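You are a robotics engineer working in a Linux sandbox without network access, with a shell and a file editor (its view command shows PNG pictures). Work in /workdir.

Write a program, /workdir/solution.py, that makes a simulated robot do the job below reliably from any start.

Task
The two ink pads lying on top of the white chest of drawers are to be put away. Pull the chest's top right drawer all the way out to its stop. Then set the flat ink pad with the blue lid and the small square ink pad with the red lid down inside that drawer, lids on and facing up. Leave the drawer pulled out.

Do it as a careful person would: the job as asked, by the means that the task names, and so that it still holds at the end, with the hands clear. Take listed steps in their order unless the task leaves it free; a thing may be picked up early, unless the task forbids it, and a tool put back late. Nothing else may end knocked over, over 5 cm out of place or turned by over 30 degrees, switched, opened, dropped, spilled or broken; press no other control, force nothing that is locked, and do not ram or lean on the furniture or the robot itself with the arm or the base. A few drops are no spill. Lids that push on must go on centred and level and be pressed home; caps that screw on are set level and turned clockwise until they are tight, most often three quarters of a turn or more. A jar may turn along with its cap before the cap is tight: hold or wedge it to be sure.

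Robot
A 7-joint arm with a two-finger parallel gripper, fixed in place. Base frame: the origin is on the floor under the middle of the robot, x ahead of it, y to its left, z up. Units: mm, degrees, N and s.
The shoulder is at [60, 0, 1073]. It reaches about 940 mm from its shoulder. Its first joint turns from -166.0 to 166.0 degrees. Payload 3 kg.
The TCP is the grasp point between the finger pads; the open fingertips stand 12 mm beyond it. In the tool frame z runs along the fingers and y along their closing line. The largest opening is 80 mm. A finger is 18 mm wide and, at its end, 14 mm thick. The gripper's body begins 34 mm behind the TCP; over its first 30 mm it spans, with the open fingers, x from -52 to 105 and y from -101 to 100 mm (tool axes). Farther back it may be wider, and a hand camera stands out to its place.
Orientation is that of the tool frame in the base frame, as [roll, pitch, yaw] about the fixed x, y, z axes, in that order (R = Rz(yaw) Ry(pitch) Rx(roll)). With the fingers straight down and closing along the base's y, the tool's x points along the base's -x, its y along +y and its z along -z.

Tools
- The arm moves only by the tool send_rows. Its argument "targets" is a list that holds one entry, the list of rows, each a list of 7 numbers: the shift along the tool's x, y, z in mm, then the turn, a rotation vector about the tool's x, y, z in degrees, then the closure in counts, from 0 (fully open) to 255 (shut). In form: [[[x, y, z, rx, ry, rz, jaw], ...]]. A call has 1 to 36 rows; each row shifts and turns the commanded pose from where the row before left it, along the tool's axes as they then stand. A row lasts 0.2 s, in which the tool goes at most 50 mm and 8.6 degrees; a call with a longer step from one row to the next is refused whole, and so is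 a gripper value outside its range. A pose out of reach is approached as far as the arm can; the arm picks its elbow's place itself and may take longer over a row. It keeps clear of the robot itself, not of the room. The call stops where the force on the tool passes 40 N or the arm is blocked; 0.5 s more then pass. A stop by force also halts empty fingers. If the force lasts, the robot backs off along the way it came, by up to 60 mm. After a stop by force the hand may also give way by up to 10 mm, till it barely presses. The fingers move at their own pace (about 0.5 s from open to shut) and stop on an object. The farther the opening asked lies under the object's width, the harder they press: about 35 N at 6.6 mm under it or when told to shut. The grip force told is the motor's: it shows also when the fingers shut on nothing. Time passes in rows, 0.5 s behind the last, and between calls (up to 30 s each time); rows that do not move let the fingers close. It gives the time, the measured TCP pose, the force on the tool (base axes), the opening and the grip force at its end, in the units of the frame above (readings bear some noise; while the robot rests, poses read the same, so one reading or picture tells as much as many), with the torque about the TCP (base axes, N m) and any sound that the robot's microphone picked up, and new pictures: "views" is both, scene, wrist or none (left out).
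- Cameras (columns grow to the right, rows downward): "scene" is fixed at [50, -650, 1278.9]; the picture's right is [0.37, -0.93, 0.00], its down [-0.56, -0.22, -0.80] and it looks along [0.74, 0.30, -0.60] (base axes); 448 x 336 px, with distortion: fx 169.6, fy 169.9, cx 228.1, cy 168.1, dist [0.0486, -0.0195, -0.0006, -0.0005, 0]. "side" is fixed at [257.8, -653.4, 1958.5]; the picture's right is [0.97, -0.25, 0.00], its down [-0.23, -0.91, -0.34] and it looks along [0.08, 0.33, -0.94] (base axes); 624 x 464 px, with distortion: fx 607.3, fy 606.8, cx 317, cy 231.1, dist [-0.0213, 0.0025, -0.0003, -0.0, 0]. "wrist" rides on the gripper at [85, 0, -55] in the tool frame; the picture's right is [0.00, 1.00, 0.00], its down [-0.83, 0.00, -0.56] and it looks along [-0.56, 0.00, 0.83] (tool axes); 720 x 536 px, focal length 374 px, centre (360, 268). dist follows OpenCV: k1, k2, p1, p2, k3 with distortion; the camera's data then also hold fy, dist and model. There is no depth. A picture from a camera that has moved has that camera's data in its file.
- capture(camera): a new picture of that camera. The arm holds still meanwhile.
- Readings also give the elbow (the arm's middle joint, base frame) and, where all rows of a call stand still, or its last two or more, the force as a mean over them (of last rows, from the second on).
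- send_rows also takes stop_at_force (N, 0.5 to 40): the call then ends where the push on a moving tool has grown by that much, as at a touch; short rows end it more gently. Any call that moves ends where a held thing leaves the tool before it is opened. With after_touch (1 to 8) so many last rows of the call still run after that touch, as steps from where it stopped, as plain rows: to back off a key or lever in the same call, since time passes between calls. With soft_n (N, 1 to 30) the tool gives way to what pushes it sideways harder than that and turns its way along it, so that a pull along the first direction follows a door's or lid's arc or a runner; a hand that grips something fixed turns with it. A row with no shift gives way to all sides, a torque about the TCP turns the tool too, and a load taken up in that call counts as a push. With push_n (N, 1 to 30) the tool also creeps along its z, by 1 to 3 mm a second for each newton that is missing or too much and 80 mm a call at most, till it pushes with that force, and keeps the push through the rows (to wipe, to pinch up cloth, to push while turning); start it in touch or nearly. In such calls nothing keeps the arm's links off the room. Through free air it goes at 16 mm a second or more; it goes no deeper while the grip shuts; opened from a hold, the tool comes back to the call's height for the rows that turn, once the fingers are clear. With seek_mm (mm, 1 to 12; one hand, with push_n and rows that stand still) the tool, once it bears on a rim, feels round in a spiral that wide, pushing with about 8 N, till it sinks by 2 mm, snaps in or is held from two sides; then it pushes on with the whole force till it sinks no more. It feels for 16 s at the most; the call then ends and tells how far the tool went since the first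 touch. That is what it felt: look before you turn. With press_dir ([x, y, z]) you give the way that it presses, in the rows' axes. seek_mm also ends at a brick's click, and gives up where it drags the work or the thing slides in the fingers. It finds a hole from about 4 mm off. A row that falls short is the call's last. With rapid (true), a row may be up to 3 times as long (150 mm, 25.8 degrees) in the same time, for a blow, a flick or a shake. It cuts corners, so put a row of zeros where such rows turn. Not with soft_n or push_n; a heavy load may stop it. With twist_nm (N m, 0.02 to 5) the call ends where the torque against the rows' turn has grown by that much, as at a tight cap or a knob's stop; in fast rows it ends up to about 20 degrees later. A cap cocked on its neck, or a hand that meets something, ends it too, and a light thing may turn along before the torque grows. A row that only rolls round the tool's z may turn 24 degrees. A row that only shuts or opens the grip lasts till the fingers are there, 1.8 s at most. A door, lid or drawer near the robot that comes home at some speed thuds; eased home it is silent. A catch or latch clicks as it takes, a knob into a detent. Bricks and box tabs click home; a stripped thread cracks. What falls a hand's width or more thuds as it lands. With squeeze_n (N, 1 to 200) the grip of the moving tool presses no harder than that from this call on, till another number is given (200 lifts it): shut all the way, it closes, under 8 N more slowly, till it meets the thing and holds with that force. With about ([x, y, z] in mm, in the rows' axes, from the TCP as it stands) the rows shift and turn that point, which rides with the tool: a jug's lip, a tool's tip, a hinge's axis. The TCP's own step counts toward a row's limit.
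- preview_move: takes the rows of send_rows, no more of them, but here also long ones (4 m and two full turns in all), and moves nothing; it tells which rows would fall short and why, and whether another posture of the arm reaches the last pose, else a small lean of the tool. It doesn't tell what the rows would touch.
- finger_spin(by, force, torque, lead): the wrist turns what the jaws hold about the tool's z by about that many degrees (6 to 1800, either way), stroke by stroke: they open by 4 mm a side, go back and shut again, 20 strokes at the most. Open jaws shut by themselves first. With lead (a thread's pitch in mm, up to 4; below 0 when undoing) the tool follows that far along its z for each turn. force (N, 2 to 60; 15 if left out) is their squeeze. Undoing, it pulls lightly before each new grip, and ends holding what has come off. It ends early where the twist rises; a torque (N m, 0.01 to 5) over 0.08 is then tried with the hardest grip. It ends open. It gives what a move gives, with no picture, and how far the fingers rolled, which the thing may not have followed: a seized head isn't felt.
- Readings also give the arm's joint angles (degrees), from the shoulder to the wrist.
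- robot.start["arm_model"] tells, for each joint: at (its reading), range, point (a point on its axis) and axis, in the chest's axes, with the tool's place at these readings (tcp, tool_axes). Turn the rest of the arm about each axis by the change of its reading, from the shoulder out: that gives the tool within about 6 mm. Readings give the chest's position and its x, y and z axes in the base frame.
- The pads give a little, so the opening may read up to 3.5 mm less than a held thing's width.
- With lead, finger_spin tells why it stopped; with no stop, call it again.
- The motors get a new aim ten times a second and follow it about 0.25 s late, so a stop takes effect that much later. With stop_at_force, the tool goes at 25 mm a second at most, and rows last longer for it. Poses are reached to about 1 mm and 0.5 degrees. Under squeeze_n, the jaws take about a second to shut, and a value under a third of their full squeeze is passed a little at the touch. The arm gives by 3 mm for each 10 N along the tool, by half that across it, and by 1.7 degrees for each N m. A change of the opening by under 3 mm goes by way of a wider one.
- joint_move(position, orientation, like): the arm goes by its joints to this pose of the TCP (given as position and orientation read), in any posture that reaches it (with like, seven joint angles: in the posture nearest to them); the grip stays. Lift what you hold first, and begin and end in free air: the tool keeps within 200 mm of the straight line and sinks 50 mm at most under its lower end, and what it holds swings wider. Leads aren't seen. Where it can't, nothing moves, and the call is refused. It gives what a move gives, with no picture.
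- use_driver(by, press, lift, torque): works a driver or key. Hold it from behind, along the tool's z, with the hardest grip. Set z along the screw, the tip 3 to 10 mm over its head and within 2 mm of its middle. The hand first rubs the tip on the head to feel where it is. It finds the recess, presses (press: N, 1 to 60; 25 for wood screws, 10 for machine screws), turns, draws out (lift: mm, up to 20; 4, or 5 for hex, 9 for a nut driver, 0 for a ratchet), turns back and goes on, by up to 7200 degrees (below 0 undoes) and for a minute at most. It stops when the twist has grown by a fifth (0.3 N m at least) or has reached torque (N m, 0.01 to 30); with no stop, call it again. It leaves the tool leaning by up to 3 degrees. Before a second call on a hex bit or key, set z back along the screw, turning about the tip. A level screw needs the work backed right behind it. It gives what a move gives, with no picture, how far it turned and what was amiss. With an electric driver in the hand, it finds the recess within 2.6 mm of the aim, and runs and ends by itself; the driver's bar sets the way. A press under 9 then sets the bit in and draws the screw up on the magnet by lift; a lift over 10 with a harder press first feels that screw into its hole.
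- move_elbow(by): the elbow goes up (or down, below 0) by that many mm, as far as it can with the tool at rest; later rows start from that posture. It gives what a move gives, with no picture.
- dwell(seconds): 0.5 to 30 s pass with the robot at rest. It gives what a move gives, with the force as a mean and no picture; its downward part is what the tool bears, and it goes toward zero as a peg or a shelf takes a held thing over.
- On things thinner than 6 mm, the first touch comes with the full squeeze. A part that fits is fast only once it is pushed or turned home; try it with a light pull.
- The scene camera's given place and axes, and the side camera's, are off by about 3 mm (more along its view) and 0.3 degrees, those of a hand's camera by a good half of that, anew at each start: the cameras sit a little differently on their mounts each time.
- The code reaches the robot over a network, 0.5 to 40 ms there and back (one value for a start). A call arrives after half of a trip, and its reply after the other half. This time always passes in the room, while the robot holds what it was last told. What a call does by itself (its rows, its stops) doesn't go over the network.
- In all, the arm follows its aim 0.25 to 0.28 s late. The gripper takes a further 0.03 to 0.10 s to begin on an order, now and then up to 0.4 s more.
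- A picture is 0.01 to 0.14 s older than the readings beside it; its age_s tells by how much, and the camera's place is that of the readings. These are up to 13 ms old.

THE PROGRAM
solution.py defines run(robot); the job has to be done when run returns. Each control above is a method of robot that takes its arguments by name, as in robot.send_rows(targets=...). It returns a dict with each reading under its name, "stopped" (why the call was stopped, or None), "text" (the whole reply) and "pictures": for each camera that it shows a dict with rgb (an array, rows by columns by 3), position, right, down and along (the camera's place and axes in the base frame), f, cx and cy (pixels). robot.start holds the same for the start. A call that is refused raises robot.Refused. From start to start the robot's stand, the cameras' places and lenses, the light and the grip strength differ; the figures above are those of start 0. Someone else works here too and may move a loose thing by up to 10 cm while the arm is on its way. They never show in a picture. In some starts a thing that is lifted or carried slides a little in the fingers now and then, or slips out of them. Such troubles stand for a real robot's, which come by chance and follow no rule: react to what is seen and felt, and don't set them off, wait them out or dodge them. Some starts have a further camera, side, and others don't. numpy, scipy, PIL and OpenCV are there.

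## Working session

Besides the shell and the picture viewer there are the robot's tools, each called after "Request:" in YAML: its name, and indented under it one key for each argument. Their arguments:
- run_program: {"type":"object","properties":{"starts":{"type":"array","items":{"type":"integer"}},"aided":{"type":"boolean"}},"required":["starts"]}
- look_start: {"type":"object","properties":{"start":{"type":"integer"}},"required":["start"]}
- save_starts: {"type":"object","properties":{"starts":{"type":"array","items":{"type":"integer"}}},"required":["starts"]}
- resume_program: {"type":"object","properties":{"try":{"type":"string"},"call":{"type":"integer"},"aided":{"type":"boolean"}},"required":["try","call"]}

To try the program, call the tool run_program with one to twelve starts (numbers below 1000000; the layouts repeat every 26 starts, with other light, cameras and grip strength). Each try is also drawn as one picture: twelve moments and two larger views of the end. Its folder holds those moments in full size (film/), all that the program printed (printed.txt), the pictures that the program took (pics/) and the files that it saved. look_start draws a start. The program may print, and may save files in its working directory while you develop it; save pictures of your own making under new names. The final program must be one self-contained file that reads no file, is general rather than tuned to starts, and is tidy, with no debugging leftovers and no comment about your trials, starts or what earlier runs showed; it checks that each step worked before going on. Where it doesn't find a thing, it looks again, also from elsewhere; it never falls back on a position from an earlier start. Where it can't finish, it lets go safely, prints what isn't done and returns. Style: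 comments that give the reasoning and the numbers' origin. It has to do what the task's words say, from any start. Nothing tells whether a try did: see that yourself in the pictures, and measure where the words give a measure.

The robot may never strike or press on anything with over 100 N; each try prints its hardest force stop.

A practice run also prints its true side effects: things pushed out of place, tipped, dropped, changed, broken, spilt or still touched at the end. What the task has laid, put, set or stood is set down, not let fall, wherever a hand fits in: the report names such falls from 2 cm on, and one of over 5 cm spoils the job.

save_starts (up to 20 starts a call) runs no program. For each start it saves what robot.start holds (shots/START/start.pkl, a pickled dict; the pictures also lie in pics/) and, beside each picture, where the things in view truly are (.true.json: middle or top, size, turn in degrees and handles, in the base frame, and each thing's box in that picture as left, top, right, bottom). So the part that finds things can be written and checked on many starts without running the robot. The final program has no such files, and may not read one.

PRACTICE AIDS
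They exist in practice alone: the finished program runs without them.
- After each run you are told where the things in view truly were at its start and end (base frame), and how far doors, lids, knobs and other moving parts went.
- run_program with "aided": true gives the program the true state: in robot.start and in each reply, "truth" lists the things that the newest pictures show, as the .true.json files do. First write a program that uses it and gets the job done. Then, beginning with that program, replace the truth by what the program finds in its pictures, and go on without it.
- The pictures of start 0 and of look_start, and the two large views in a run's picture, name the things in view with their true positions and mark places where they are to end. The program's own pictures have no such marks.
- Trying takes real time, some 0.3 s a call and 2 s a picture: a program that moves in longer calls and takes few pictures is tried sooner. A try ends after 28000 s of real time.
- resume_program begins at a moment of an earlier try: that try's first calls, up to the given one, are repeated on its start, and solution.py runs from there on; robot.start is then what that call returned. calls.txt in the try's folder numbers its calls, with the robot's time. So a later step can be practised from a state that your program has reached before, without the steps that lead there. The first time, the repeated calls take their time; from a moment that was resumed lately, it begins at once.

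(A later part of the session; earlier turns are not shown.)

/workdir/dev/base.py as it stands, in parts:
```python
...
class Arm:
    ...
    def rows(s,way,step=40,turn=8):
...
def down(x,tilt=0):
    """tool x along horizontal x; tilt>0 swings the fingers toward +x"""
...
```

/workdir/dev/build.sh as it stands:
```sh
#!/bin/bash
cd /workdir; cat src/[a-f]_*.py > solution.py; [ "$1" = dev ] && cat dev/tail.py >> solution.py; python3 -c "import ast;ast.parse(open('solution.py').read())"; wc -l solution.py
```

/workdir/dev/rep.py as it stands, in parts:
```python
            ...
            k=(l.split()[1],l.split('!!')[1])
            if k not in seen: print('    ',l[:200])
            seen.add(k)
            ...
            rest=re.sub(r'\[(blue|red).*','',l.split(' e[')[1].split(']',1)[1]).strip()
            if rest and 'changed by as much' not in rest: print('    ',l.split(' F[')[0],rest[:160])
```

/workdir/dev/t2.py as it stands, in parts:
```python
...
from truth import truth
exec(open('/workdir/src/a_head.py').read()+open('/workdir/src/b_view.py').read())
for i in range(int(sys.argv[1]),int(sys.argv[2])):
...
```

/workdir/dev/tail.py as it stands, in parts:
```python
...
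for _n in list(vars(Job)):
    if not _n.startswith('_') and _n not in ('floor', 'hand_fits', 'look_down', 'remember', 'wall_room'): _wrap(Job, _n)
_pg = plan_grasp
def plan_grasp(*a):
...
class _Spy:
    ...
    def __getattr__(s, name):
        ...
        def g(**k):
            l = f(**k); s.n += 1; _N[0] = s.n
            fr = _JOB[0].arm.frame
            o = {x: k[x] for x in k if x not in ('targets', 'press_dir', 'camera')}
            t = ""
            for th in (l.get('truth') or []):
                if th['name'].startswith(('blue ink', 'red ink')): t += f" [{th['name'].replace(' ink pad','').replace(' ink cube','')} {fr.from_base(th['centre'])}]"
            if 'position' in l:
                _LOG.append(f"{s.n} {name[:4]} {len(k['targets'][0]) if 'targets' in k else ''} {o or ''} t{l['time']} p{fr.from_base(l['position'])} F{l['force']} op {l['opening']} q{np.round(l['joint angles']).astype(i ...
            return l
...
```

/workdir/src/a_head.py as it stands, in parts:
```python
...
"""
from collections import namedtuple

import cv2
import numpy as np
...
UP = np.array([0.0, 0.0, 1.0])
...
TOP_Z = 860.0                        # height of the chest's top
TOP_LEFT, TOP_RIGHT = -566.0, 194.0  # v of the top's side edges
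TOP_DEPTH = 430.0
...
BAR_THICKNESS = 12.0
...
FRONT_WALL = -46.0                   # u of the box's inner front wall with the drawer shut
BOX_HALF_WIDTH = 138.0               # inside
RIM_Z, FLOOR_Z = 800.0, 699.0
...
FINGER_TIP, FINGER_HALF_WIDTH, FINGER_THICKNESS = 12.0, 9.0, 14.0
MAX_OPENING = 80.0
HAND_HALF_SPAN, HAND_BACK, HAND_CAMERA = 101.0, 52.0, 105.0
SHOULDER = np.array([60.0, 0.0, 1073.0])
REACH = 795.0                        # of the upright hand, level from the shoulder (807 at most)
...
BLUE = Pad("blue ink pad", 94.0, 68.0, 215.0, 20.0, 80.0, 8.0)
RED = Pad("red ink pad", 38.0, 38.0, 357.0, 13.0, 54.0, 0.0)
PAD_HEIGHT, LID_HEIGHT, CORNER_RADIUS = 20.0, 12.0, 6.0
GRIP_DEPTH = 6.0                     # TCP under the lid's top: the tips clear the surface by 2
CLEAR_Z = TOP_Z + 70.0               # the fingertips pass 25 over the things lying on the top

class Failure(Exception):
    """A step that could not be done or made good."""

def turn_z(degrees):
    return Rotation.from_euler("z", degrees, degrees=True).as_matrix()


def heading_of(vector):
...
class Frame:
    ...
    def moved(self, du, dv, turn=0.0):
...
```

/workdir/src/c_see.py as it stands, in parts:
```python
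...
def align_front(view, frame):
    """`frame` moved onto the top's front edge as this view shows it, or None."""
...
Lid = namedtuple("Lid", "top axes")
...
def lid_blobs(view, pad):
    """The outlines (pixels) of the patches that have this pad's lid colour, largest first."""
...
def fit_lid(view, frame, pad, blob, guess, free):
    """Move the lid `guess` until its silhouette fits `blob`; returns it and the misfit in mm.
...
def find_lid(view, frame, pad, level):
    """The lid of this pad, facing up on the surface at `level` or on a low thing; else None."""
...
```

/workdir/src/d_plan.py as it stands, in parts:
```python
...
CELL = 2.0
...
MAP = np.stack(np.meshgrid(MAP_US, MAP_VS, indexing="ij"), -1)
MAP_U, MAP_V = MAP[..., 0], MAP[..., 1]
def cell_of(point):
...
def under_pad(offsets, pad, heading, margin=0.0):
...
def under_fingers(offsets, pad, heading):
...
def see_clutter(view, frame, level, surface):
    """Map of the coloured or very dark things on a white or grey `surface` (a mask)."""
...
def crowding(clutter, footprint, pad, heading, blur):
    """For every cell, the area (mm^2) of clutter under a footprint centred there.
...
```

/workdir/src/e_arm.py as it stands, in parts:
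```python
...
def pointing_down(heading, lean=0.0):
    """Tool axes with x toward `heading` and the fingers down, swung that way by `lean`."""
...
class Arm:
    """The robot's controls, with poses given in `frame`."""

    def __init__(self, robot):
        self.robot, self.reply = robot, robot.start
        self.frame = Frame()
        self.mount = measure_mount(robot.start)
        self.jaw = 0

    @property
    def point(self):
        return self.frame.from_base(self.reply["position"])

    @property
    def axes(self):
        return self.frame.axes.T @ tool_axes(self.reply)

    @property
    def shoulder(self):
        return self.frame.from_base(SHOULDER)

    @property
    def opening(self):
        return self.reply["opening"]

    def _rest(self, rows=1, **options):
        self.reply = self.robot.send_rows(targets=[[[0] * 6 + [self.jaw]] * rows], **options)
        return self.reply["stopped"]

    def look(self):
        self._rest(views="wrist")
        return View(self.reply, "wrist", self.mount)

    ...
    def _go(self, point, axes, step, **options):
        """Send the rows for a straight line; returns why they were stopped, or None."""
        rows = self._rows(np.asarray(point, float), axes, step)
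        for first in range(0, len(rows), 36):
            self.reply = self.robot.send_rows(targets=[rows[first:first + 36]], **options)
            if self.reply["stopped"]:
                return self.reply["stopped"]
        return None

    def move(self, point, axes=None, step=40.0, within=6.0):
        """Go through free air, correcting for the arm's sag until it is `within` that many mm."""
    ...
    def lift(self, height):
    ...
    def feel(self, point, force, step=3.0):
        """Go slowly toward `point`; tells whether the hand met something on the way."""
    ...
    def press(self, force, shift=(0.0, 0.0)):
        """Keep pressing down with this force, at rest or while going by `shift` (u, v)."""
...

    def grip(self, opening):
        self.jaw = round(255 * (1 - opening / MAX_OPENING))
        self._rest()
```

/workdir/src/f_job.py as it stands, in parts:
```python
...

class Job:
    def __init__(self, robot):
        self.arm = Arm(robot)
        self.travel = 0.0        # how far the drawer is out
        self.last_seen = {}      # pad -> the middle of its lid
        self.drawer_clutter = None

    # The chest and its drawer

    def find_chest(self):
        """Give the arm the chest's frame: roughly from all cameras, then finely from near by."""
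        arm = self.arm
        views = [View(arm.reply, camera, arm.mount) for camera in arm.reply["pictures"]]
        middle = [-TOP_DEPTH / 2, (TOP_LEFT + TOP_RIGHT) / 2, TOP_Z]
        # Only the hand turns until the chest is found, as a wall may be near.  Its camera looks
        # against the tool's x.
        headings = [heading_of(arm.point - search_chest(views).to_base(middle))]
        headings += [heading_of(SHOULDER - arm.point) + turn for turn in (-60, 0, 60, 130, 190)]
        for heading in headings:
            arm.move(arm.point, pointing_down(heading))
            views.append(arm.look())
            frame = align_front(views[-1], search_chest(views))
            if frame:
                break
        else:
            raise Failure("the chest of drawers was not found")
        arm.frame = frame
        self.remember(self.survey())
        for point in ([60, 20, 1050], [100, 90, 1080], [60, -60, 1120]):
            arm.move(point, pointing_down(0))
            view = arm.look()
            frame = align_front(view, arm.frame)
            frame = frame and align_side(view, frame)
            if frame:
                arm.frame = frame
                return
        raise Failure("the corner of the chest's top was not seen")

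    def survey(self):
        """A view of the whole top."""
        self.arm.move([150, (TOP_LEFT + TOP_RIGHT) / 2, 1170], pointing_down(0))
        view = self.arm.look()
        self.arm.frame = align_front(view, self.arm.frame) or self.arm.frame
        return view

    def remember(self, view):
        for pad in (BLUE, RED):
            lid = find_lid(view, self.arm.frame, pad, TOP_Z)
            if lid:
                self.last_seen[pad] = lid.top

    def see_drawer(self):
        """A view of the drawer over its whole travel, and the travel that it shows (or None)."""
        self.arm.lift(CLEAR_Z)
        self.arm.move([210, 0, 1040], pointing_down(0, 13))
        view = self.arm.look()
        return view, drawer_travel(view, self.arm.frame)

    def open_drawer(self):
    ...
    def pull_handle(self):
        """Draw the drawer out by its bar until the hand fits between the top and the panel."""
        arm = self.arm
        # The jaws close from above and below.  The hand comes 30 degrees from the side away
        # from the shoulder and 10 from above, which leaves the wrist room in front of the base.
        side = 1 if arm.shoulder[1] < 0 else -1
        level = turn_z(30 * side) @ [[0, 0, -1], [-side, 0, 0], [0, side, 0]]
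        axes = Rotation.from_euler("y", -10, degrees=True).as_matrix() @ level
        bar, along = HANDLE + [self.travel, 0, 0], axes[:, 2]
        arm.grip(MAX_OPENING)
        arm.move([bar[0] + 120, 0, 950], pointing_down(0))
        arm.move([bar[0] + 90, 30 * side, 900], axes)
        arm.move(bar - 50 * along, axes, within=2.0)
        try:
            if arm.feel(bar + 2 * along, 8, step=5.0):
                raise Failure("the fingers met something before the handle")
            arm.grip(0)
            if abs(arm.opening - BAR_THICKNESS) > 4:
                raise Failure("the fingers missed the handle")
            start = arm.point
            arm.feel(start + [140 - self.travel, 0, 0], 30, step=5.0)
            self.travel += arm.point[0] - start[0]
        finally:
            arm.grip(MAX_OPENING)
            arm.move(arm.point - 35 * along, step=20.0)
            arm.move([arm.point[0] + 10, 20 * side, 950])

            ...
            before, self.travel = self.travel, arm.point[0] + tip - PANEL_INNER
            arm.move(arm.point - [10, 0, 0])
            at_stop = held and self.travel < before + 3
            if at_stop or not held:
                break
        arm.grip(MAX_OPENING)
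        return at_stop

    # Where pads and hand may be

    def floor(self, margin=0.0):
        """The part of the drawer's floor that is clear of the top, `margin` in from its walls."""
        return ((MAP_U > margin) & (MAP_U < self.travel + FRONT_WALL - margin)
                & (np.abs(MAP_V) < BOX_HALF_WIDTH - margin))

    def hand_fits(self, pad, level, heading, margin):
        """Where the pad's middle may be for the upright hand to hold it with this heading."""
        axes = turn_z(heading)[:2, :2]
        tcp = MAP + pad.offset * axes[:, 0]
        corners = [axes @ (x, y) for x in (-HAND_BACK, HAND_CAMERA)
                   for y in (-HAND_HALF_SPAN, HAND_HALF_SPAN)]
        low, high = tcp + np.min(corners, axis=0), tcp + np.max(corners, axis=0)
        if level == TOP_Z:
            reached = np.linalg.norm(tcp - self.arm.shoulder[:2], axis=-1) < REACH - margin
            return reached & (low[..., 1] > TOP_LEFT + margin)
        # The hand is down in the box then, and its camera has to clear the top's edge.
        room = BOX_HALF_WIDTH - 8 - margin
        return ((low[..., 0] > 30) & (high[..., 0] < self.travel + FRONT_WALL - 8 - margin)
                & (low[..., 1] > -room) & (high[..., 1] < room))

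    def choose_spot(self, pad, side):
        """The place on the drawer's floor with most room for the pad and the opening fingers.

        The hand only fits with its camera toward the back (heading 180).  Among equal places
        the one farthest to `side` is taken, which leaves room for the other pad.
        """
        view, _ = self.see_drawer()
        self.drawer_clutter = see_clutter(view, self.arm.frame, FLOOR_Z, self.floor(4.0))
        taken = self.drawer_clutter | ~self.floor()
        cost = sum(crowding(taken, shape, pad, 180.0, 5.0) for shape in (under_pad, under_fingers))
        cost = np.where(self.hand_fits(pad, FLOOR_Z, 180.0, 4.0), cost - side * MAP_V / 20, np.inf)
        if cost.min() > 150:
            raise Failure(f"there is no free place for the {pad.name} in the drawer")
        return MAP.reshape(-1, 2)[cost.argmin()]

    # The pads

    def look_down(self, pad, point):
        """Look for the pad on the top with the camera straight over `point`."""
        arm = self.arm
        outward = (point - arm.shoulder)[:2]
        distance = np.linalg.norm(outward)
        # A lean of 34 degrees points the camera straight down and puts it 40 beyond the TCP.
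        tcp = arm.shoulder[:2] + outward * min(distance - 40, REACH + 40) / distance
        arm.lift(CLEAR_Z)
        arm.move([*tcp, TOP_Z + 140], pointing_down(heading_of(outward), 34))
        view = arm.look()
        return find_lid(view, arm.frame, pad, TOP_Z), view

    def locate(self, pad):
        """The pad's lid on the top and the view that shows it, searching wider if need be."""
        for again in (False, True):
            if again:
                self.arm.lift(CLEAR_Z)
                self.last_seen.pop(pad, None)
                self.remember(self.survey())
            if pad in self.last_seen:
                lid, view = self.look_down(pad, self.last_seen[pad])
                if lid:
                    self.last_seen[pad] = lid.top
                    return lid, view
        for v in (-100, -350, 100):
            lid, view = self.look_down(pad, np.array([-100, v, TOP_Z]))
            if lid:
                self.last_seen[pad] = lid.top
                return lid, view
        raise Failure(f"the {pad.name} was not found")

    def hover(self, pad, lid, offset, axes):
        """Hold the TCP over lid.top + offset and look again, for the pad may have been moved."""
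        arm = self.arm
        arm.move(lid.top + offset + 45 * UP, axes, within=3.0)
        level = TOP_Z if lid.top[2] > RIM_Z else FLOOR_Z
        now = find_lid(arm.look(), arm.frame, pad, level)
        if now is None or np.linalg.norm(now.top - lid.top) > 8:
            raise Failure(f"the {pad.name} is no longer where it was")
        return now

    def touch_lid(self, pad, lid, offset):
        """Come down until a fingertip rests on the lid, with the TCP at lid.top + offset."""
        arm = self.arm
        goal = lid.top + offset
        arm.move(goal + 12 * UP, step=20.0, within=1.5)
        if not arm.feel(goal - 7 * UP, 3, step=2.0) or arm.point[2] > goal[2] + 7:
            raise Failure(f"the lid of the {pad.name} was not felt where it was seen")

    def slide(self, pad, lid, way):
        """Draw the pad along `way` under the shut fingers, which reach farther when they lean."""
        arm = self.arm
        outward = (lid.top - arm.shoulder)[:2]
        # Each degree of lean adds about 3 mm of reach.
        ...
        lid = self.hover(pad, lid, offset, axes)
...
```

View /workdir/dev/v.png

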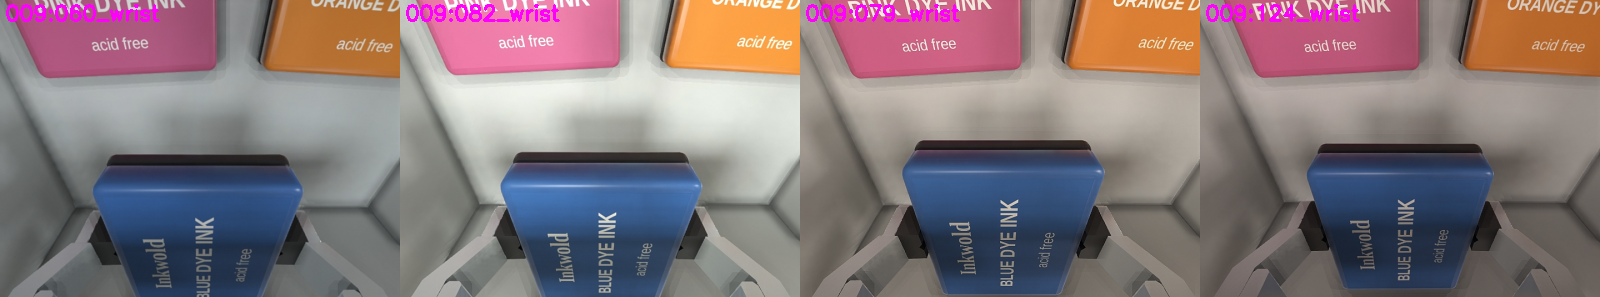

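```bash
cd /workdir && python3 - <<'EOF'
s=open('src/e_arm.py').read()
s=s.replace('''        self.jaw = 0

''','''        self.jaw = 0
        self.lid_loose = False   # a lid pops as it comes loose and snaps as it goes home

''',1)
i=s.index("    def _rest("); j=s.index("    def look(")
s=s[:i]+'''    @property
    def holding(self):
        return self.reply["finger_force"] > 5 and self.opening > 5

    def _send(self, rows, **options):
        """Returns why the rows were stopped, or None."""
        self.reply = self.robot.send_rows(targets=[rows], **options)
        heard = str(self.reply.get("heard"))
        if "pop" in heard or "snap" in heard:
            self.lid_loose = heard.rfind("pop") > heard.rfind("snap")
        return self.reply["stopped"]

    def _rest(self, rows=1, **options):
        return self._send([[0] * 6 + [self.jaw]] * rows, **options)

'''+s[j:]
s=s.replace('''            self.reply = self.robot.send_rows(targets=[rows[first:first + 36]], **options)
            if self.reply["stopped"]:
''','''            if self._send(rows[first:first + 36], **options):
''')
i=s.index("    def grip(")
s=s[:i]+'''    def grip(self, opening):
        self.jaw = round(255 * (1 - opening / MAX_OPENING))
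        if self._rest():         # a jolt halts the fingers on their way
            self._rest()

    def raise_elbow(self):
        """Bring the elbow back into the upright plane through shoulder and hand.

        Left alone it creeps sideways from move to move, until joints run into their limits.
        """
        joints = self.reply["joint angles"]
        if abs(joints[2]) < 20:
            return
        position = self.reply["position"]
        like = [heading_of(position - SHOULDER), 0, 0, joints[3], 0, *joints[5:]]
        try:
            self.reply = self.robot.joint_move(position=position, like=like,
                                               orientation=self.reply["orientation"])
        except self.robot.Refused:
            self.reply = self.robot.move_elbow(by=300)


'''
open('src/e_arm.py','w').write(s)

s=open('src/a_head.py').read()
s=s.replace("GRIP_DEPTH = 6.0                     # TCP under the lid's top: the tips clear the surface by 2\n","GRIP_DEPTH = 6.5                     # TCP under the lid's top: the tips clear the surface by 1.5\n")
open('src/a_head.py','w').write(s)

s=open('src/f_job.py').read()
s=s.replace('''        self.arm.move([210, 0, 1040], pointing_down(0, 13))
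''','''        self.arm.move([210, 0, 1040], pointing_down(0, 13))
        self.arm.raise_elbow()
''')
s=s.replace('''            arm.grip(0)
            if abs(arm.opening - BAR''','''            arm.grip(BAR_THICKNESS + 8)      # in two steps, so as not to strike the bar
            arm.grip(0)
            if abs(arm.opening - BAR''')
s=s.replace('''        self.drawer_clutter = None
''','''        self.dropped = set()     # pads that fell and have not been set down since
''')
s=s.replace('''        self.remember(self.survey())
        for point''','''        self.survey()
        for point''')
i=s.index("    def survey("); j=s.index("    def see_drawer(")
s=s[:i]+'''    def survey(self):
        """Look over the whole top and note where the pads lie."""
        arm = self.arm
        arm.lift(CLEAR_Z)
        arm.move([150, (TOP_LEFT + TOP_RIGHT) / 2, 1170], pointing_down(0))
        view = arm.look()
        if not self.travel:
            arm.frame = align_front(view, arm.frame) or arm.frame
        for pad in (BLUE, RED):
            self.spot_lid(view, pad, TOP_Z)

'''+s[j:]
i=s.index("    # Where pads and hand may be")
s=s[:i]+'''    # Where pads and hand may be

    def surface(self, level, margin):
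        """Map of the top, or of the drawer's floor in front of it, `margin` in from the edges."""
        if level == TOP_Z:
            us, vs = (-TOP_DEPTH, 0.0), (TOP_LEFT, TOP_RIGHT)
        else:
            us, vs = (0.0, self.travel + FRONT_WALL), (-BOX_HALF_WIDTH, BOX_HALF_WIDTH)
        return ((us[0] + margin <= MAP_U) & (MAP_U <= us[1] - margin)
                & (vs[0] + margin <= MAP_V) & (MAP_V <= vs[1] - margin))

    def clutter(self, view, level):
        return see_clutter(view, self.arm.frame, level, self.surface(level, 4.0))

    def hand_fits(self, pad, level, heading, margin):
        """Map of where the pad's middle may be for the upright hand to hold it so."""
        axes = turn_z(heading)[:2, :2]
        tcp = MAP + pad.offset * axes[:, 0]
        corners = [axes @ (x, y) for x in (-HAND_BACK, HAND_CAMERA)
                   for y in (-HAND_HALF_SPAN, HAND_HALF_SPAN)]
        low, high = tcp + np.min(corners, axis=0), tcp + np.max(corners, axis=0)
        if level == TOP_Z:
            reached = np.linalg.norm(tcp - self.arm.shoulder[:2], axis=-1) < REACH - margin
            return reached & (low[..., 1] > TOP_LEFT + margin)
        # The hand is down in the box then, and its camera has to clear the top's edge.
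        side = BOX_HALF_WIDTH - WALL_GAP - margin
        front = self.travel + FRONT_WALL - WALL_GAP - margin
        return ((low[..., 0] > 30) & (high[..., 0] < front)
                & (low[..., 1] > -side) & (high[..., 1] < side))

    def within_box(self, point):
        """The place nearest to `point` where the hand fits in the drawer with heading 180."""
        side = BOX_HALF_WIDTH - WALL_GAP - HAND_HALF_SPAN - 4
        front = self.travel + FRONT_WALL - WALL_GAP - HAND_BACK
        return np.clip(point, [30 + HAND_CAMERA, -side, FLOOR_Z], [front, side, np.inf])

    def choose_spot(self, pad, side):
        """The place on the drawer's floor with most room for the pad and the opening fingers.

        The hand needs the drawer's length behind it for its camera (heading 180).  Among equal
        places the one farthest to `side` is taken, which leaves room for the other pad.
        """
        view = self.see_drawer()[0]
        taken = self.clutter(view, FLOOR_Z) | ~self.surface(FLOOR_Z, 0.0)
        lid = find_lid(view, self.arm.frame, pad, FLOOR_Z)
        if lid:
            taken &= ~under_pad(MAP - lid.top[:2], pad, heading_of(lid.axes[:, 0]), margin=8.0)
        cost = sum(crowding(taken, shape, pad, 180.0, 5.0) for shape in (under_pad, under_fingers))
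        cost = np.where(self.hand_fits(pad, FLOOR_Z, 180.0, 4.0), cost - side * MAP_V / 20, np.inf)
        if cost.min() > 150:
            raise Failure(f"there is no free place for the {pad.name} in the drawer")
        return MAP.reshape(-1, 2)[cost.argmin()]

    # Finding a pad

    def spot_lid(self, view, pad, level):
        """The pad's lid if this view shows it on the top or in the drawer, as `level` says."""
        lid = find_lid(view, self.arm.frame, pad, level)
        if lid is None or not self.surface(level, 0.0)[cell_of(lid.top)]:
            return None
        self.last_seen[pad] = lid.top
        return lid

    def look_down(self, point):
        """A view from above of this point of the top or the drawer."""
        arm = self.arm
        arm.lift(CLEAR_Z)
        if level_under(point) == FLOOR_Z:
            arm.move(self.within_box([point[0] - 20, 0, CLEAR_Z]), pointing_down(180))
        else:
            # A lean of 34 degrees points the camera straight down and puts it 40 beyond the TCP.
            outward = (point - arm.shoulder)[:2]
            distance = np.linalg.norm(outward)
            tcp = arm.shoulder[:2] + outward * min(distance - 40, REACH + 40) / distance
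            arm.move([*tcp, TOP_Z + 140], pointing_down(heading_of(outward), 34))
        return arm.look()

    def places_to_look(self, pad):
        """Where it was last seen, where wide views show it now, and then all along the top."""
        if pad in self.last_seen:
            yield self.last_seen.pop(pad)
        if self.spot_lid(self.see_drawer()[0], pad, FLOOR_Z) is None:
            self.survey()
        if pad in self.last_seen:
            yield self.last_seen.pop(pad)
        for v in (-100, -350, 100):
            yield np.array([-100, v, TOP_Z])

    def locate(self, pad):
        """The pad's lid and the view that shows it."""
        self.arm.lift(CLEAR_Z)
        self.arm.grip(MAX_OPENING)
        for point in self.places_to_look(pad):
            view = self.look_down(point)
            lid = self.spot_lid(view, pad, level_under(point))
            if lid:
                return lid, view
        raise Lost(f"the {pad.name} was not found lying lid up")

    def hover(self, pad, lid, offset, axes):
        """Hold the TCP over lid.top + offset and look again, for the pad may have been moved."""
        point = lid.top + offset + 45 * UP
        if point[2] < RIM_Z:
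            self.arm.move([*point[:2], CLEAR_Z], axes)
        self.arm.move([*point[:2], max(point[2], ABOVE_BOX_Z)], axes, within=3.0)
        now = self.spot_lid(self.arm.look(), pad, level_under(lid.top))
        if now is None or np.linalg.norm(now.top - lid.top) > 8:
            raise Failure(f"the {pad.name} is no longer where it was")
        return now

    # Handling a pad

    def touch_lid(self, pad, goal):
        """Come down until a fingertip rests on the lid, which should be with the TCP at `goal`."""
        arm = self.arm
        arm.move([*goal[:2], max(goal[2] + 12, ABOVE_BOX_Z)], step=20.0, within=1.5)
        if not arm.feel(goal - 7 * UP, 3) or arm.point[2] > goal[2] + 7:
            raise Failure(f"the lid of the {pad.name} was not felt where it was seen")

    def slide(self, pad, lid, way):
        """On the top, press the lid home and draw the pad along `way` under the shut fingers."""
        arm = self.arm
        outward = (lid.top - arm.shoulder)[:2]
        # Each degree that the fingers lean outward adds about 3 mm of reach.
        lean = np.clip((np.linalg.norm(outward) - REACH + 20) / 3, 0, 40)
        axes = pointing_down(heading_of(outward), lean)
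        offset = -axes @ [-FINGER_HALF_WIDTH * min(lean / 5, 1), 0, FINGER_TIP]
        lid = self.hover(pad, lid, offset, axes)
        arm.grip(0)
        self.touch_lid(pad, lid.top + offset)
        if arm.lid_loose:
            arm.press(PRESS_HOME)
            arm.lid_loose = False
        for point in way:
            arm.press(PRESS_TO_SLIDE, point + offset[:2] - arm.point[:2])
        self.last_seen[pad] = arm.point - offset

    def pick(self, pad, lid, heading):
        arm = self.arm
        lid = self.hover(pad, lid, pad.offset * turn_z(heading)[:, 0], pointing_down(heading))
        heading += (heading_of(lid.axes[:, 0]) - heading + 45) % 90 - 45
        axes = pointing_down(heading)
        goal = lid.top + axes @ [pad.offset, 0, GRIP_DEPTH]
        arm.grip(pad.opening)
        arm.move([*goal[:2], max(goal[2] + 26, ABOVE_BOX_Z)], axes, step=20.0, within=1.0)
        # Under the lid only 8 mm of the body show, so the tips go right down to the surface,
        # and then just clear of it, for they would jam on it in closing.
        if arm.feel(goal - 5 * UP, 3):
            if arm.point[2] > goal[2] + 3:
                self.bumps.append(under_fingers(MAP - lid.top[:2], pad, heading))
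                raise Failure(f"a finger met something beside the {pad.name}")
            arm.move(arm.point + 1.5 * UP)
        arm.grip(0)
        if abs(arm.opening - pad.width + 1) > 3.5:
            raise Failure(f"the fingers did not close on the {pad.name}")
        if arm.lid_loose:
            raise Failure(f"the lid of the {pad.name} came loose in the grip")

    def slippage(self, pad):
        """How far the pad has slid in the fingers, along the tool's x and z."""
        arm = self.arm
        view = arm.look()
        gripped = Lid(arm.point - arm.axes @ [pad.offset, 0, GRIP_DEPTH], arm.axes * [1, -1, -1])
        fits = [fit_lid(view, arm.frame, pad, blob, gripped, [0, 2])
                for blob in lid_blobs(view, pad)]
        lid = min(fits + [(gripped, 2.0)], key=lambda fit: fit[1])[0]
        return (arm.axes.T @ (lid.top - gripped.top))[[0, 2]]

    def carry(self, pad, spot):
        """Lift the pad, take it low over the top and then over the drawer, and set it down."""
        arm = self.arm
        # The pad's underside passes 20 over the things on the top.
        height = arm.point[2] + 40
        tcp = spot - [pad.offset, 0]
        arm.lift(height)
        if self.slippage(pad)[1] > 5 or arm.lid_loose:
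            raise Failure(f"the {pad.name} is not firm in the fingers")
        axes = pointing_down(180)
        if level_under(arm.point) == TOP_Z:
            arm.move([min(arm.point[0], -50), tcp[1], height], axes, step=30.0)
            arm.move([*tcp, height], axes, step=30.0)
        arm.move([*tcp, ABOVE_BOX_Z], axes, step=30.0, within=1.5)
        tcp[0] += self.slippage(pad)[0]
        if not arm.feel(self.within_box([*tcp, FLOOR_Z + 8]), 3):
            raise Failure(f"the {pad.name} did not come to stand")

    def let_go(self, pad):
        """Set down whatever the hand holds right below it, and note where that leaves the pad."""
        arm = self.arm
        if arm.holding:
            arm.feel([*arm.point[:2], level_under(arm.point) + 8], 3)
            arm.grip(max(pad.opening, min(arm.opening + 10, MAX_OPENING)))

    def press_home(self, pad, lid, shift):
        """In the drawer, press the lid home and slide the pad by up to `shift` along v."""
        arm = self.arm
        # One finger of the open hand gets farther to the side than the hand's middle can.
        finger = (MAX_OPENING + FINGER_THICKNESS) / 2
        goal = self.within_box(lid.top + [0, -np.sign(shift) * finger, FINGER_TIP])
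        aside = abs(goal[1] - lid.top[1])
        if aside > finger + pad.width / 3 or abs(goal[0] - lid.top[0]) > pad.width / 3:
            return
        arm.move([*goal[:2], CLEAR_Z], pointing_down(180))
        arm.grip(np.clip(2 * aside - FINGER_THICKNESS, 0, MAX_OPENING))
        self.touch_lid(pad, goal)
        arm.press(PRESS_HOME)
        arm.lid_loose = False
        if shift:
            arm.press(PRESS_TO_SLIDE, (self.within_box(goal + [0, shift, 0]) - goal)[:2])

    def room_beside(self, pad, lid, view, side):
        """How far the pad can slide toward this side of the drawer, staying 30 off the wall."""
        yaw = heading_of(lid.axes[:, 0])
        taken = self.clutter(view, FLOOR_Z) & ~under_pad(MAP - lid.top[:2], pad, yaw, margin=10.0)
        in_the_way = crowding(taken | ~self.surface(FLOOR_Z, 0.0), under_pad, pad, yaw, 2.0)
        free = 0.0
        while (in_the_way[cell_of(lid.top + [0, side * (free + 30), 0])] < 60
               and free < BOX_HALF_WIDTH):
            free += CELL
        return free

    def put_away(self, pad, side, make_room):
        """Look, do the one thing that is needed next, and look again, until the pad is in."""
        arm = self.arm
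        spot = self.choose_spot(pad, side)
        self.bumps, pressed = [], 0
        for _ in range(16):
            try:
                lid, view = self.locate(pad)
                level = level_under(lid.top)
                if level == FLOOR_Z:
                    shift = self.room_beside(pad, lid, view, side) if make_room else 0.0
                    if pressed >= (3 if shift > 12 else 1):
                        return
                    self.press_home(pad, lid, side * shift if shift > 12 else 0.0)
                    pressed += 1
                    continue
                clutter = np.any([self.clutter(view, level), *self.bumps], axis=0)
                heading, way = plan_grasp(pad, lid, clutter, self.surface(level, 24.0),
                                          partial(self.hand_fits, pad, level), arm.shoulder)
                if way or arm.lid_loose:
                    self.slide(pad, lid, way)
                    continue
                self.pick(pad, lid, heading)
                try:
                    self.carry(pad, spot)
                finally:
                    self.last_seen[pad] = arm.point
                if arm.holding:
                    arm.grip(pad.opening)
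            except Lost:
                raise
            except Failure as trouble:
                print(f"Trying again: {trouble}.")
                self.let_go(pad)
        raise Failure(f"the {pad.name} could not be put away")


def run(robot):
    job = Job(robot)
    try:
        job.find_chest()
        job.open_drawer()
        job.put_away(BLUE, -1, True)
        job.put_away(RED, 1, False)
        job.see_drawer()
    except Failure as trouble:
        print(f"Not done: {trouble}.")
'''
s=s.replace('''class Job:
''','''# The hand's body stays this far off the drawer's walls: twice what sight and arm are off by.
WALL_GAP = 8.0
# Down to this height of the TCP the hand's body (34 behind it) is clear of the box's rim.
ABOVE_BOX_Z = RIM_Z - 20.0
# A lid snaps home under 12 N.  Under 5 N a fingertip holds on a lid better than the pad below.
PRESS_HOME, PRESS_TO_SLIDE = 12.0, 5.0


def level_under(point):
    return TOP_Z if point[0] < 0 else FLOOR_Z


class Job:
''')
s=s.replace("        self.dropped = set()     # pads that fell and have not been set down since\n","        self.bumps = []          # maps of where the fingers met something unseen\n")
open('src/f_job.py','w').write(s)
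s=open('src/a_head.py').read()
s=s.replace("from collections import namedtuple\n","from collections import namedtuple\nfrom functools import partial\n")
s=s.replace('''def turn_z(''','''class Lost(Failure):
    """A thing that no view shows, so that trying again is of no use."""


def turn_z(''')
open('src/a_head.py','w').write(s)
s=open('dev/tail.py').read()
s=s.replace("('floor', 'hand_fits', 'look_down', 'remember', 'wall_room')","('surface', 'hand_fits', 'look_down', 'clutter', 'within_box', 'places_to_look', 'spot_lid')")
s=s.replace("for x in k if x not in ('targets', 'press_dir', 'camera')","for x in k if x not in ('targets', 'press_dir', 'camera', 'position', 'orientation', 'like')")
open('dev/tail.py','w').write(s)
s=open('dev/rep.py').read()
s=s.replace("""        m=re.search(r'held_lid\\( (\\w+).*tilt (\\S+)\\) rel (.*)',l)
        if m: o+=f' {m[1]}{m[3]}t{m[2]}'""","""        m=re.search(r'slippage\\( (\\w+)\\) -> (.*)',l)
        if m: o+=f' {m[1][0]}{m[2]}'.replace('[ ','[').replace('  ',' ')
        m=re.search(r'press_home\\( (\\w+) Lid\\(\\[(.*?)\\].* (\\S+)\\) ->',l)
        if m: o+=f' P{m[1][0]}{np.round([float(x) for x in m[2].split()][:2])}{m[3]}'""")
s=s.replace("if k not in seen: print('    ',l[:200])","if k not in seen and 'left the tool' not in l: print('    ',l.split('(')[0],l.split('!!')[1][:130])")
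s=s.replace("print('    ',l.split(' F[')[0],rest[:160])","print('    ',l.split(' F[')[0],rest[:75])")
open('dev/rep.py','w').write(s)
EOF
dev/build.sh dev
```

```text
1079 solution.py
```

Request:
run_program:
  starts: [2,5,8,14]
  aided: true

```text
start 2: the program ran to its end; ended at 207 s after 110 calls; force stops 0; side effects: none; picture: runs/014_start2/film.png
truly, at the start (base frame, mm): top right craft chest drawer middle [827.0, -84.0, 735.0], slid to 0.0 (shut 0.0, open 343.0); blue ink pad middle [723.0, 290.0, 867.0], turned -90.0 degrees; kitchen scale tare button middle [737.0, -190.0, 879.0], slid to -0.0 (shut 0.0, open 2.0); gift box lid middle [575.0, -460.0, 816.0], turned -84.0 degrees; red ink cube lid middle [720.0, 20.0, 874.0], turned -90.0 degrees; gift box middle [575.0, -460.0, 800.0], turned -84.0 degrees
truly, at the end (base frame, mm): top right craft chest drawer middle [484.0, -84.0, 735.0], slid to 342.9 (shut 0.0, open 343.0); blue ink pad middle [431.0, -12.0, 707.0], turned 0.0 degrees; top right craft chest drawer inside top [541.0, -84.0, 699.0], turned -90.0 degrees; red ink cube middle [449.0, -110.0, 707.0], turned -90.0 degrees; red ink cube lid middle [449.0, -110.0, 713.0], turned -90.0 degrees; blue ink pad lid middle [431.0, -12.0, 713.0], turned 0.0 degrees; pink ink pad lid middle [526.0, -22.0, 713.0], turned -87.0 degrees; orange ink pad lid middle [526.0, -144.0, 713.0], turned -93.0 degrees; kitchen scale tare button middle [737.0, -190.0, 879.0], slid to -0.0 (shut 0.0, open 2.0); pink ink pad middle [526.0, -22.0, 707.0], turned -87.0 degrees; orange ink pad middle [526.0, -144.0, 707.0], turned -93.0 degrees; brown ink pad lid middle [626.0, -22.0, 713.0], turned -90.0 degrees; purple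 ink pad lid middle [626.0, -144.0, 713.0], turned -87.0 degrees; brown ink pad middle [626.0, -22.0, 707.0], turned -90.0 degrees; purple ink pad middle [626.0, -144.0, 707.0], turned -87.0 degrees; kitchen scale middle [820.0, -130.0, 869.0], turned -87.0 degrees
truly, parts that move: top right craft chest drawer slides from 0 (shut) to 343 (open) mm: 0 at the start, 0 to 343 on the way, 342.9 at the end; kitchen scale tare button slides from 0 (shut) to 2 (open) mm: -0 at the start, -0 to -0 on the way, -0 at the end; second right craft chest drawer slides from 0 (shut) to 343 (open) mm: 0 at the start, 0 to 0 on the way, 0 at the end; stamp press lid turns from 0 (shut) to 178 (open) degrees: -0 at the start, -0 to -0 on the way, -0 at the end; top left craft chest drawer slides from 0 (shut) to 343 (open) mm: 0 at the start, 0 to 0 on the way, 0 at the end; third right craft chest drawer slides from 0 (shut) to 343 (open) mm: 0 at the start, 0 to 0 on the way, 0 at the end; second left craft chest drawer slides from 0 (shut) to 343 (open) mm: 0 at the start, 0 to 0 on the way, 0 at the end

start 5: the program ran to its end; ended at 282 s after 169 calls; force stops 0; side effects: none; picture: runs/014_start5/film.png
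truly, at the start (base frame, mm): top right craft chest drawer middle [715.0, 596.0, 735.0], slid to 0.0 (shut 0.0, open 343.0)
truly, at the end (base frame, mm): top right craft chest drawer middle [472.0, 354.0, 735.0], slid to 343.0 (shut 0.0, open 343.0); blue ink pad middle [383.0, 368.0, 707.0], turned 45.0 degrees; top right craft chest drawer inside top [513.0, 394.0, 699.0], turned -45.0 degrees; red ink cube lid middle [466.0, 313.0, 713.0], turned 45.0 degrees; blue ink pad lid middle [383.0, 368.0, 713.0], turned 45.0 degrees; orange ink pad lid middle [544.0, 341.0, 713.0], turned -48.0 degrees; pink ink pad lid middle [458.0, 427.0, 713.0], turned -42.0 degrees; kitchen scale tare button middle [726.0, 458.0, 879.0], slid to -0.0 (shut 0.0, open 2.0); orange ink pad middle [544.0, 341.0, 707.0], turned -48.0 degrees; pink ink pad middle [458.0, 427.0, 707.0], turned -42.0 degrees; purple ink pad lid middle [615.0, 411.0, 713.0], turned -42.0 degrees; brown ink pad lid middle [529.0, 498.0, 713.0], turned -45.0 degrees; purple ink pad middle [615.0, 411.0, 707.0], turned -42.0 degrees; brown ink pad middle [529.0, 498.0, 707.0], turned -45.0 degrees; kitchen scale middle [742.0, 559.0, 869.0], turned -42.0 degrees; bundle of envelopes middle [552.0, 735.0, 867.0], turned -41.0 degrees
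truly, parts that move: top right craft chest drawer slides from 0 (shut) to 343 (open) mm: 0 at the start, 0 to 343 on the way, 343 at the end; kitchen scale tare button slides from 0 (shut) to 2 (open) mm: -0 at the start, -0 to -0 on the way, -0 at the end; second right craft chest drawer slides from 0 (shut) to 343 (open) mm: 0 at the start, 0 to 0 on the way, 0 at the end; stamp press lid turns from 0 (shut) to 178 (open) degrees: -0 at the start, -0 to -0 on the way, -0 at the end; top left craft chest drawer slides from 0 (shut) to 343 (open) mm: 0 at the start, 0 to 0 on the way, 0 at the end; third right craft chest drawer slides from 0 (shut) to 343 (open) mm: 0 at the start, 0 to 0 on the way, 0 at the end; second left craft chest drawer slides from 0 (shut) to 343 (open) mm: 0 at the start, 0 to 0 on the way, 0 at the end
Trying again: a move was stopped: stopped in row 1: the held thing left the tool; the commanded pose is now the measured one.
Trying again: a finger met something beside the red ink pad.

start 8: the program ran to its end; ended at 222 s after 128 calls; force stops 0; side effects: none; picture: runs/014_start8/film.png
truly, at the start (base frame, mm): top right craft chest drawer middle [490.0, -680.0, 735.0], slid to 0.0 (shut 0.0, open 343.0); blue ink pad middle [681.0, -341.0, 867.0], turned -135.0 degrees; red ink cube middle [488.0, -530.0, 867.0], turned -135.0 degrees; kitchen scale tare button middle [352.0, -690.0, 879.0], slid to -0.0 (shut 0.0, open 2.0); red ink cube lid middle [488.0, -530.0, 874.0], turned -135.0 degrees; gift box lid middle [46.0, -767.0, 816.0], turned -129.0 degrees
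truly, at the end (base frame, mm): top right craft chest drawer middle [248.0, -437.0, 735.0], slid to 343.0 (shut 0.0, open 343.0); blue ink pad middle [261.0, -348.0, 707.0], turned -45.0 degrees; top right craft chest drawer inside top [288.0, -477.0, 699.0], turned -135.0 degrees; red ink cube middle [206.0, -431.0, 707.0], turned -135.0 degrees; red ink cube lid middle [206.0, -431.0, 713.0], turned -135.0 degrees; blue ink pad lid middle [261.0, -348.0, 713.0], turned -45.0 degrees; orange ink pad lid middle [235.0, -509.0, 713.0], turned -138.0 degrees; pink ink pad lid middle [321.0, -423.0, 713.0], turned -132.0 degrees; kitchen scale tare button middle [352.0, -690.0, 879.0], slid to -0.0 (shut 0.0, open 2.0); orange ink pad middle [235.0, -509.0, 707.0], turned -138.0 degrees; pink ink pad middle [321.0, -423.0, 707.0], turned -132.0 degrees; purple ink pad lid middle [305.0, -580.0, 713.0], turned -132.0 degrees; brown ink pad lid middle [392.0, -493.0, 713.0], turned -135.0 degrees; purple ink pad middle [305.0, -580.0, 707.0], turned -132.0 degrees; brown ink pad middle [392.0, -493.0, 707.0], turned -135.0 degrees; kitchen scale middle [453.0, -707.0, 869.0], turned -132.0 degrees
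truly, parts that move: top right craft chest drawer slides from 0 (shut) to 343 (open) mm: 0 at the start, 0 to 343 on the way, 343 at the end; kitchen scale tare button slides from 0 (shut) to 2 (open) mm: -0 at the start, -0 to -0 on the way, -0 at the end; second right craft chest drawer slides from 0 (shut) to 343 (open) mm: 0 at the start, 0 to 0 on the way, 0 at the end; stamp press lid turns from 0 (shut) to 178 (open) degrees: -0 at the start, -0 to -0 on the way, -0 at the end; top left craft chest drawer slides from 0 (shut) to 343 (open) mm: 0 at the start, 0 to 0 on the way, 0 at the end; third right craft chest drawer slides from 0 (shut) to 343 (open) mm: 0 at the start, 0 to 0 on the way, 0 at the end; second left craft chest drawer slides from 0 (shut) to 343 (open) mm: 0 at the start, 0 to 0 on the way, 0 at the end
Trying again: a move was stopped: stopped in row 2: the held thing left the tool; the commanded pose is now the measured one.

start 14: the program ran to its end; ended at 218 s after 125 calls; force stops 1, the hardest at 40 N; side effects: none; picture: runs/014_start14/film.png
truly, at the start (base frame, mm): top right craft chest drawer middle [750.0, 561.0, 735.0], slid to 0.0 (shut 0.0, open 343.0); blue ink pad middle [411.0, 752.0, 867.0], turned -45.0 degrees; red ink cube middle [601.0, 559.0, 867.0], turned -45.0 degrees
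truly, at the end (base frame, mm): top right craft chest drawer middle [508.0, 319.0, 735.0], slid to 343.0 (shut 0.0, open 343.0); blue ink pad middle [421.0, 332.0, 707.0], turned 45.0 degrees; top right craft chest drawer inside top [548.0, 359.0, 699.0], turned -45.0 degrees; red ink cube middle [503.0, 281.0, 707.0], turned -44.0 degrees; red ink cube lid middle [503.0, 281.0, 713.0], turned -44.0 degrees; blue ink pad lid middle [421.0, 332.0, 713.0], turned 45.0 degrees; orange ink pad lid middle [580.0, 306.0, 713.0], turned -48.0 degrees; pink ink pad lid middle [493.0, 392.0, 713.0], turned -42.0 degrees; kitchen scale tare button middle [761.0, 423.0, 879.0], slid to -0.0 (shut 0.0, open 2.0); orange ink pad middle [580.0, 306.0, 707.0], turned -48.0 degrees; pink ink pad middle [493.0, 392.0, 707.0], turned -42.0 degrees; purple ink pad lid middle [650.0, 376.0, 713.0], turned -42.0 degrees; brown ink pad lid middle [564.0, 463.0, 713.0], turned -45.0 degrees; purple ink pad middle [650.0, 376.0, 707.0], turned -42.0 degrees; brown ink pad middle [564.0, 463.0, 707.0], turned -45.0 degrees; kitchen scale middle [778.0, 524.0, 869.0], turned -42.0 degrees
truly, parts that move: top right craft chest drawer slides from 0 (shut) to 343 (open) mm: 0 at the start, 0 to 343 on the way, 343 at the end; kitchen scale tare button slides from 0 (shut) to 2 (open) mm: -0 at the start, -0 to -0 on the way, -0 at the end; second right craft chest drawer slides from 0 (shut) to 343 (open) mm: 0 at the start, 0 to 0 on the way, 0 at the end; stamp press lid turns from 0 (shut) to 178 (open) degrees: -0 at the start, -0 to -0 on the way, -0 at the end; top left craft chest drawer slides from 0 (shut) to 343 (open) mm: 0 at the start, 0 to 0 on the way, 0 at the end; third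 right craft chest drawer slides from 0 (shut) to 343 (open) mm: 0 at the start, 0 to 0 on the way, 0 at the end; second left craft chest drawer slides from 0 (shut) to 343 (open) mm: 0 at the start, 0 to 0 on the way, 0 at the end
```

```bash
cd /workdir && python3 dev/rep.py 014
```

```text
2: frame [-1.6 -1. ] -0.18 sNone s142.5 felt 346.2 s344.2 s344.8 b[0.2 0.6] b[-0.2 0.4] Pb[236. -21.]-54.0 s344.2 r[0. 0.] r[0. 0.] Pr[218.  27.]0.0 s344.2 q4max 164 q7 -209 8 q2 -51 47
5: frame [-1.8 -0.1] -0.08 sNone s142.5 felt 346.3 s344.2 s344.2 slide@49 slide@61 b[0.3 -0.3] b[0.1 -0.7] Pb[234. -24.]-52.0 s344.2 r[0. 0.] r[0. 0.] r[-0.2 2.3] Pr[216.  24.]0.0 s344.0 q4max 146 q7 -183 17 q2 -39 64
     118 send 10  t205.6 p[-54.8  25.9 915.9] stopped in row 1: the held thing left the tool; the commanded pose is now t
     * @129 pick  a finger met something beside the red ink pad
8: frame [-1.  -0.4] 0.05 sNone s143.8 felt 345.7 s344.5 s344.0 b[-0.3 0.5] b[-0.7 0.3] Pb[237. -23.]-54.0 s344.2 r[0. 0.] r[0. 0.] Pr[218.  26.]0.0 s343.8 q4max 155 q7 -209 -5 q2 -18 53
     47 send 2  t90.6 p[ -56.  -367.3  913.9] stopped in row 2: the held thing left the tool; the commanded pose is now t
14: frame [-2.5  1. ] -0.14 sNone s144.0 felt 347.0 s344.2 s344.2 slide@46 b[-0.5 1.1] b[-0.8 0.7] Pb[236. -26.]-50.0 s344.5 r[1.1 1.4] r[1.6 1. ] Pr[213.  23.]0.0 s344.2 q4max 144 q7 -186 9 q2 -27 64
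     15 send 1  t27.8 p[ 23.8  -1.3 750.4] stopped in row 1: the force on the tool passed its limit at 40 N (the readi
```

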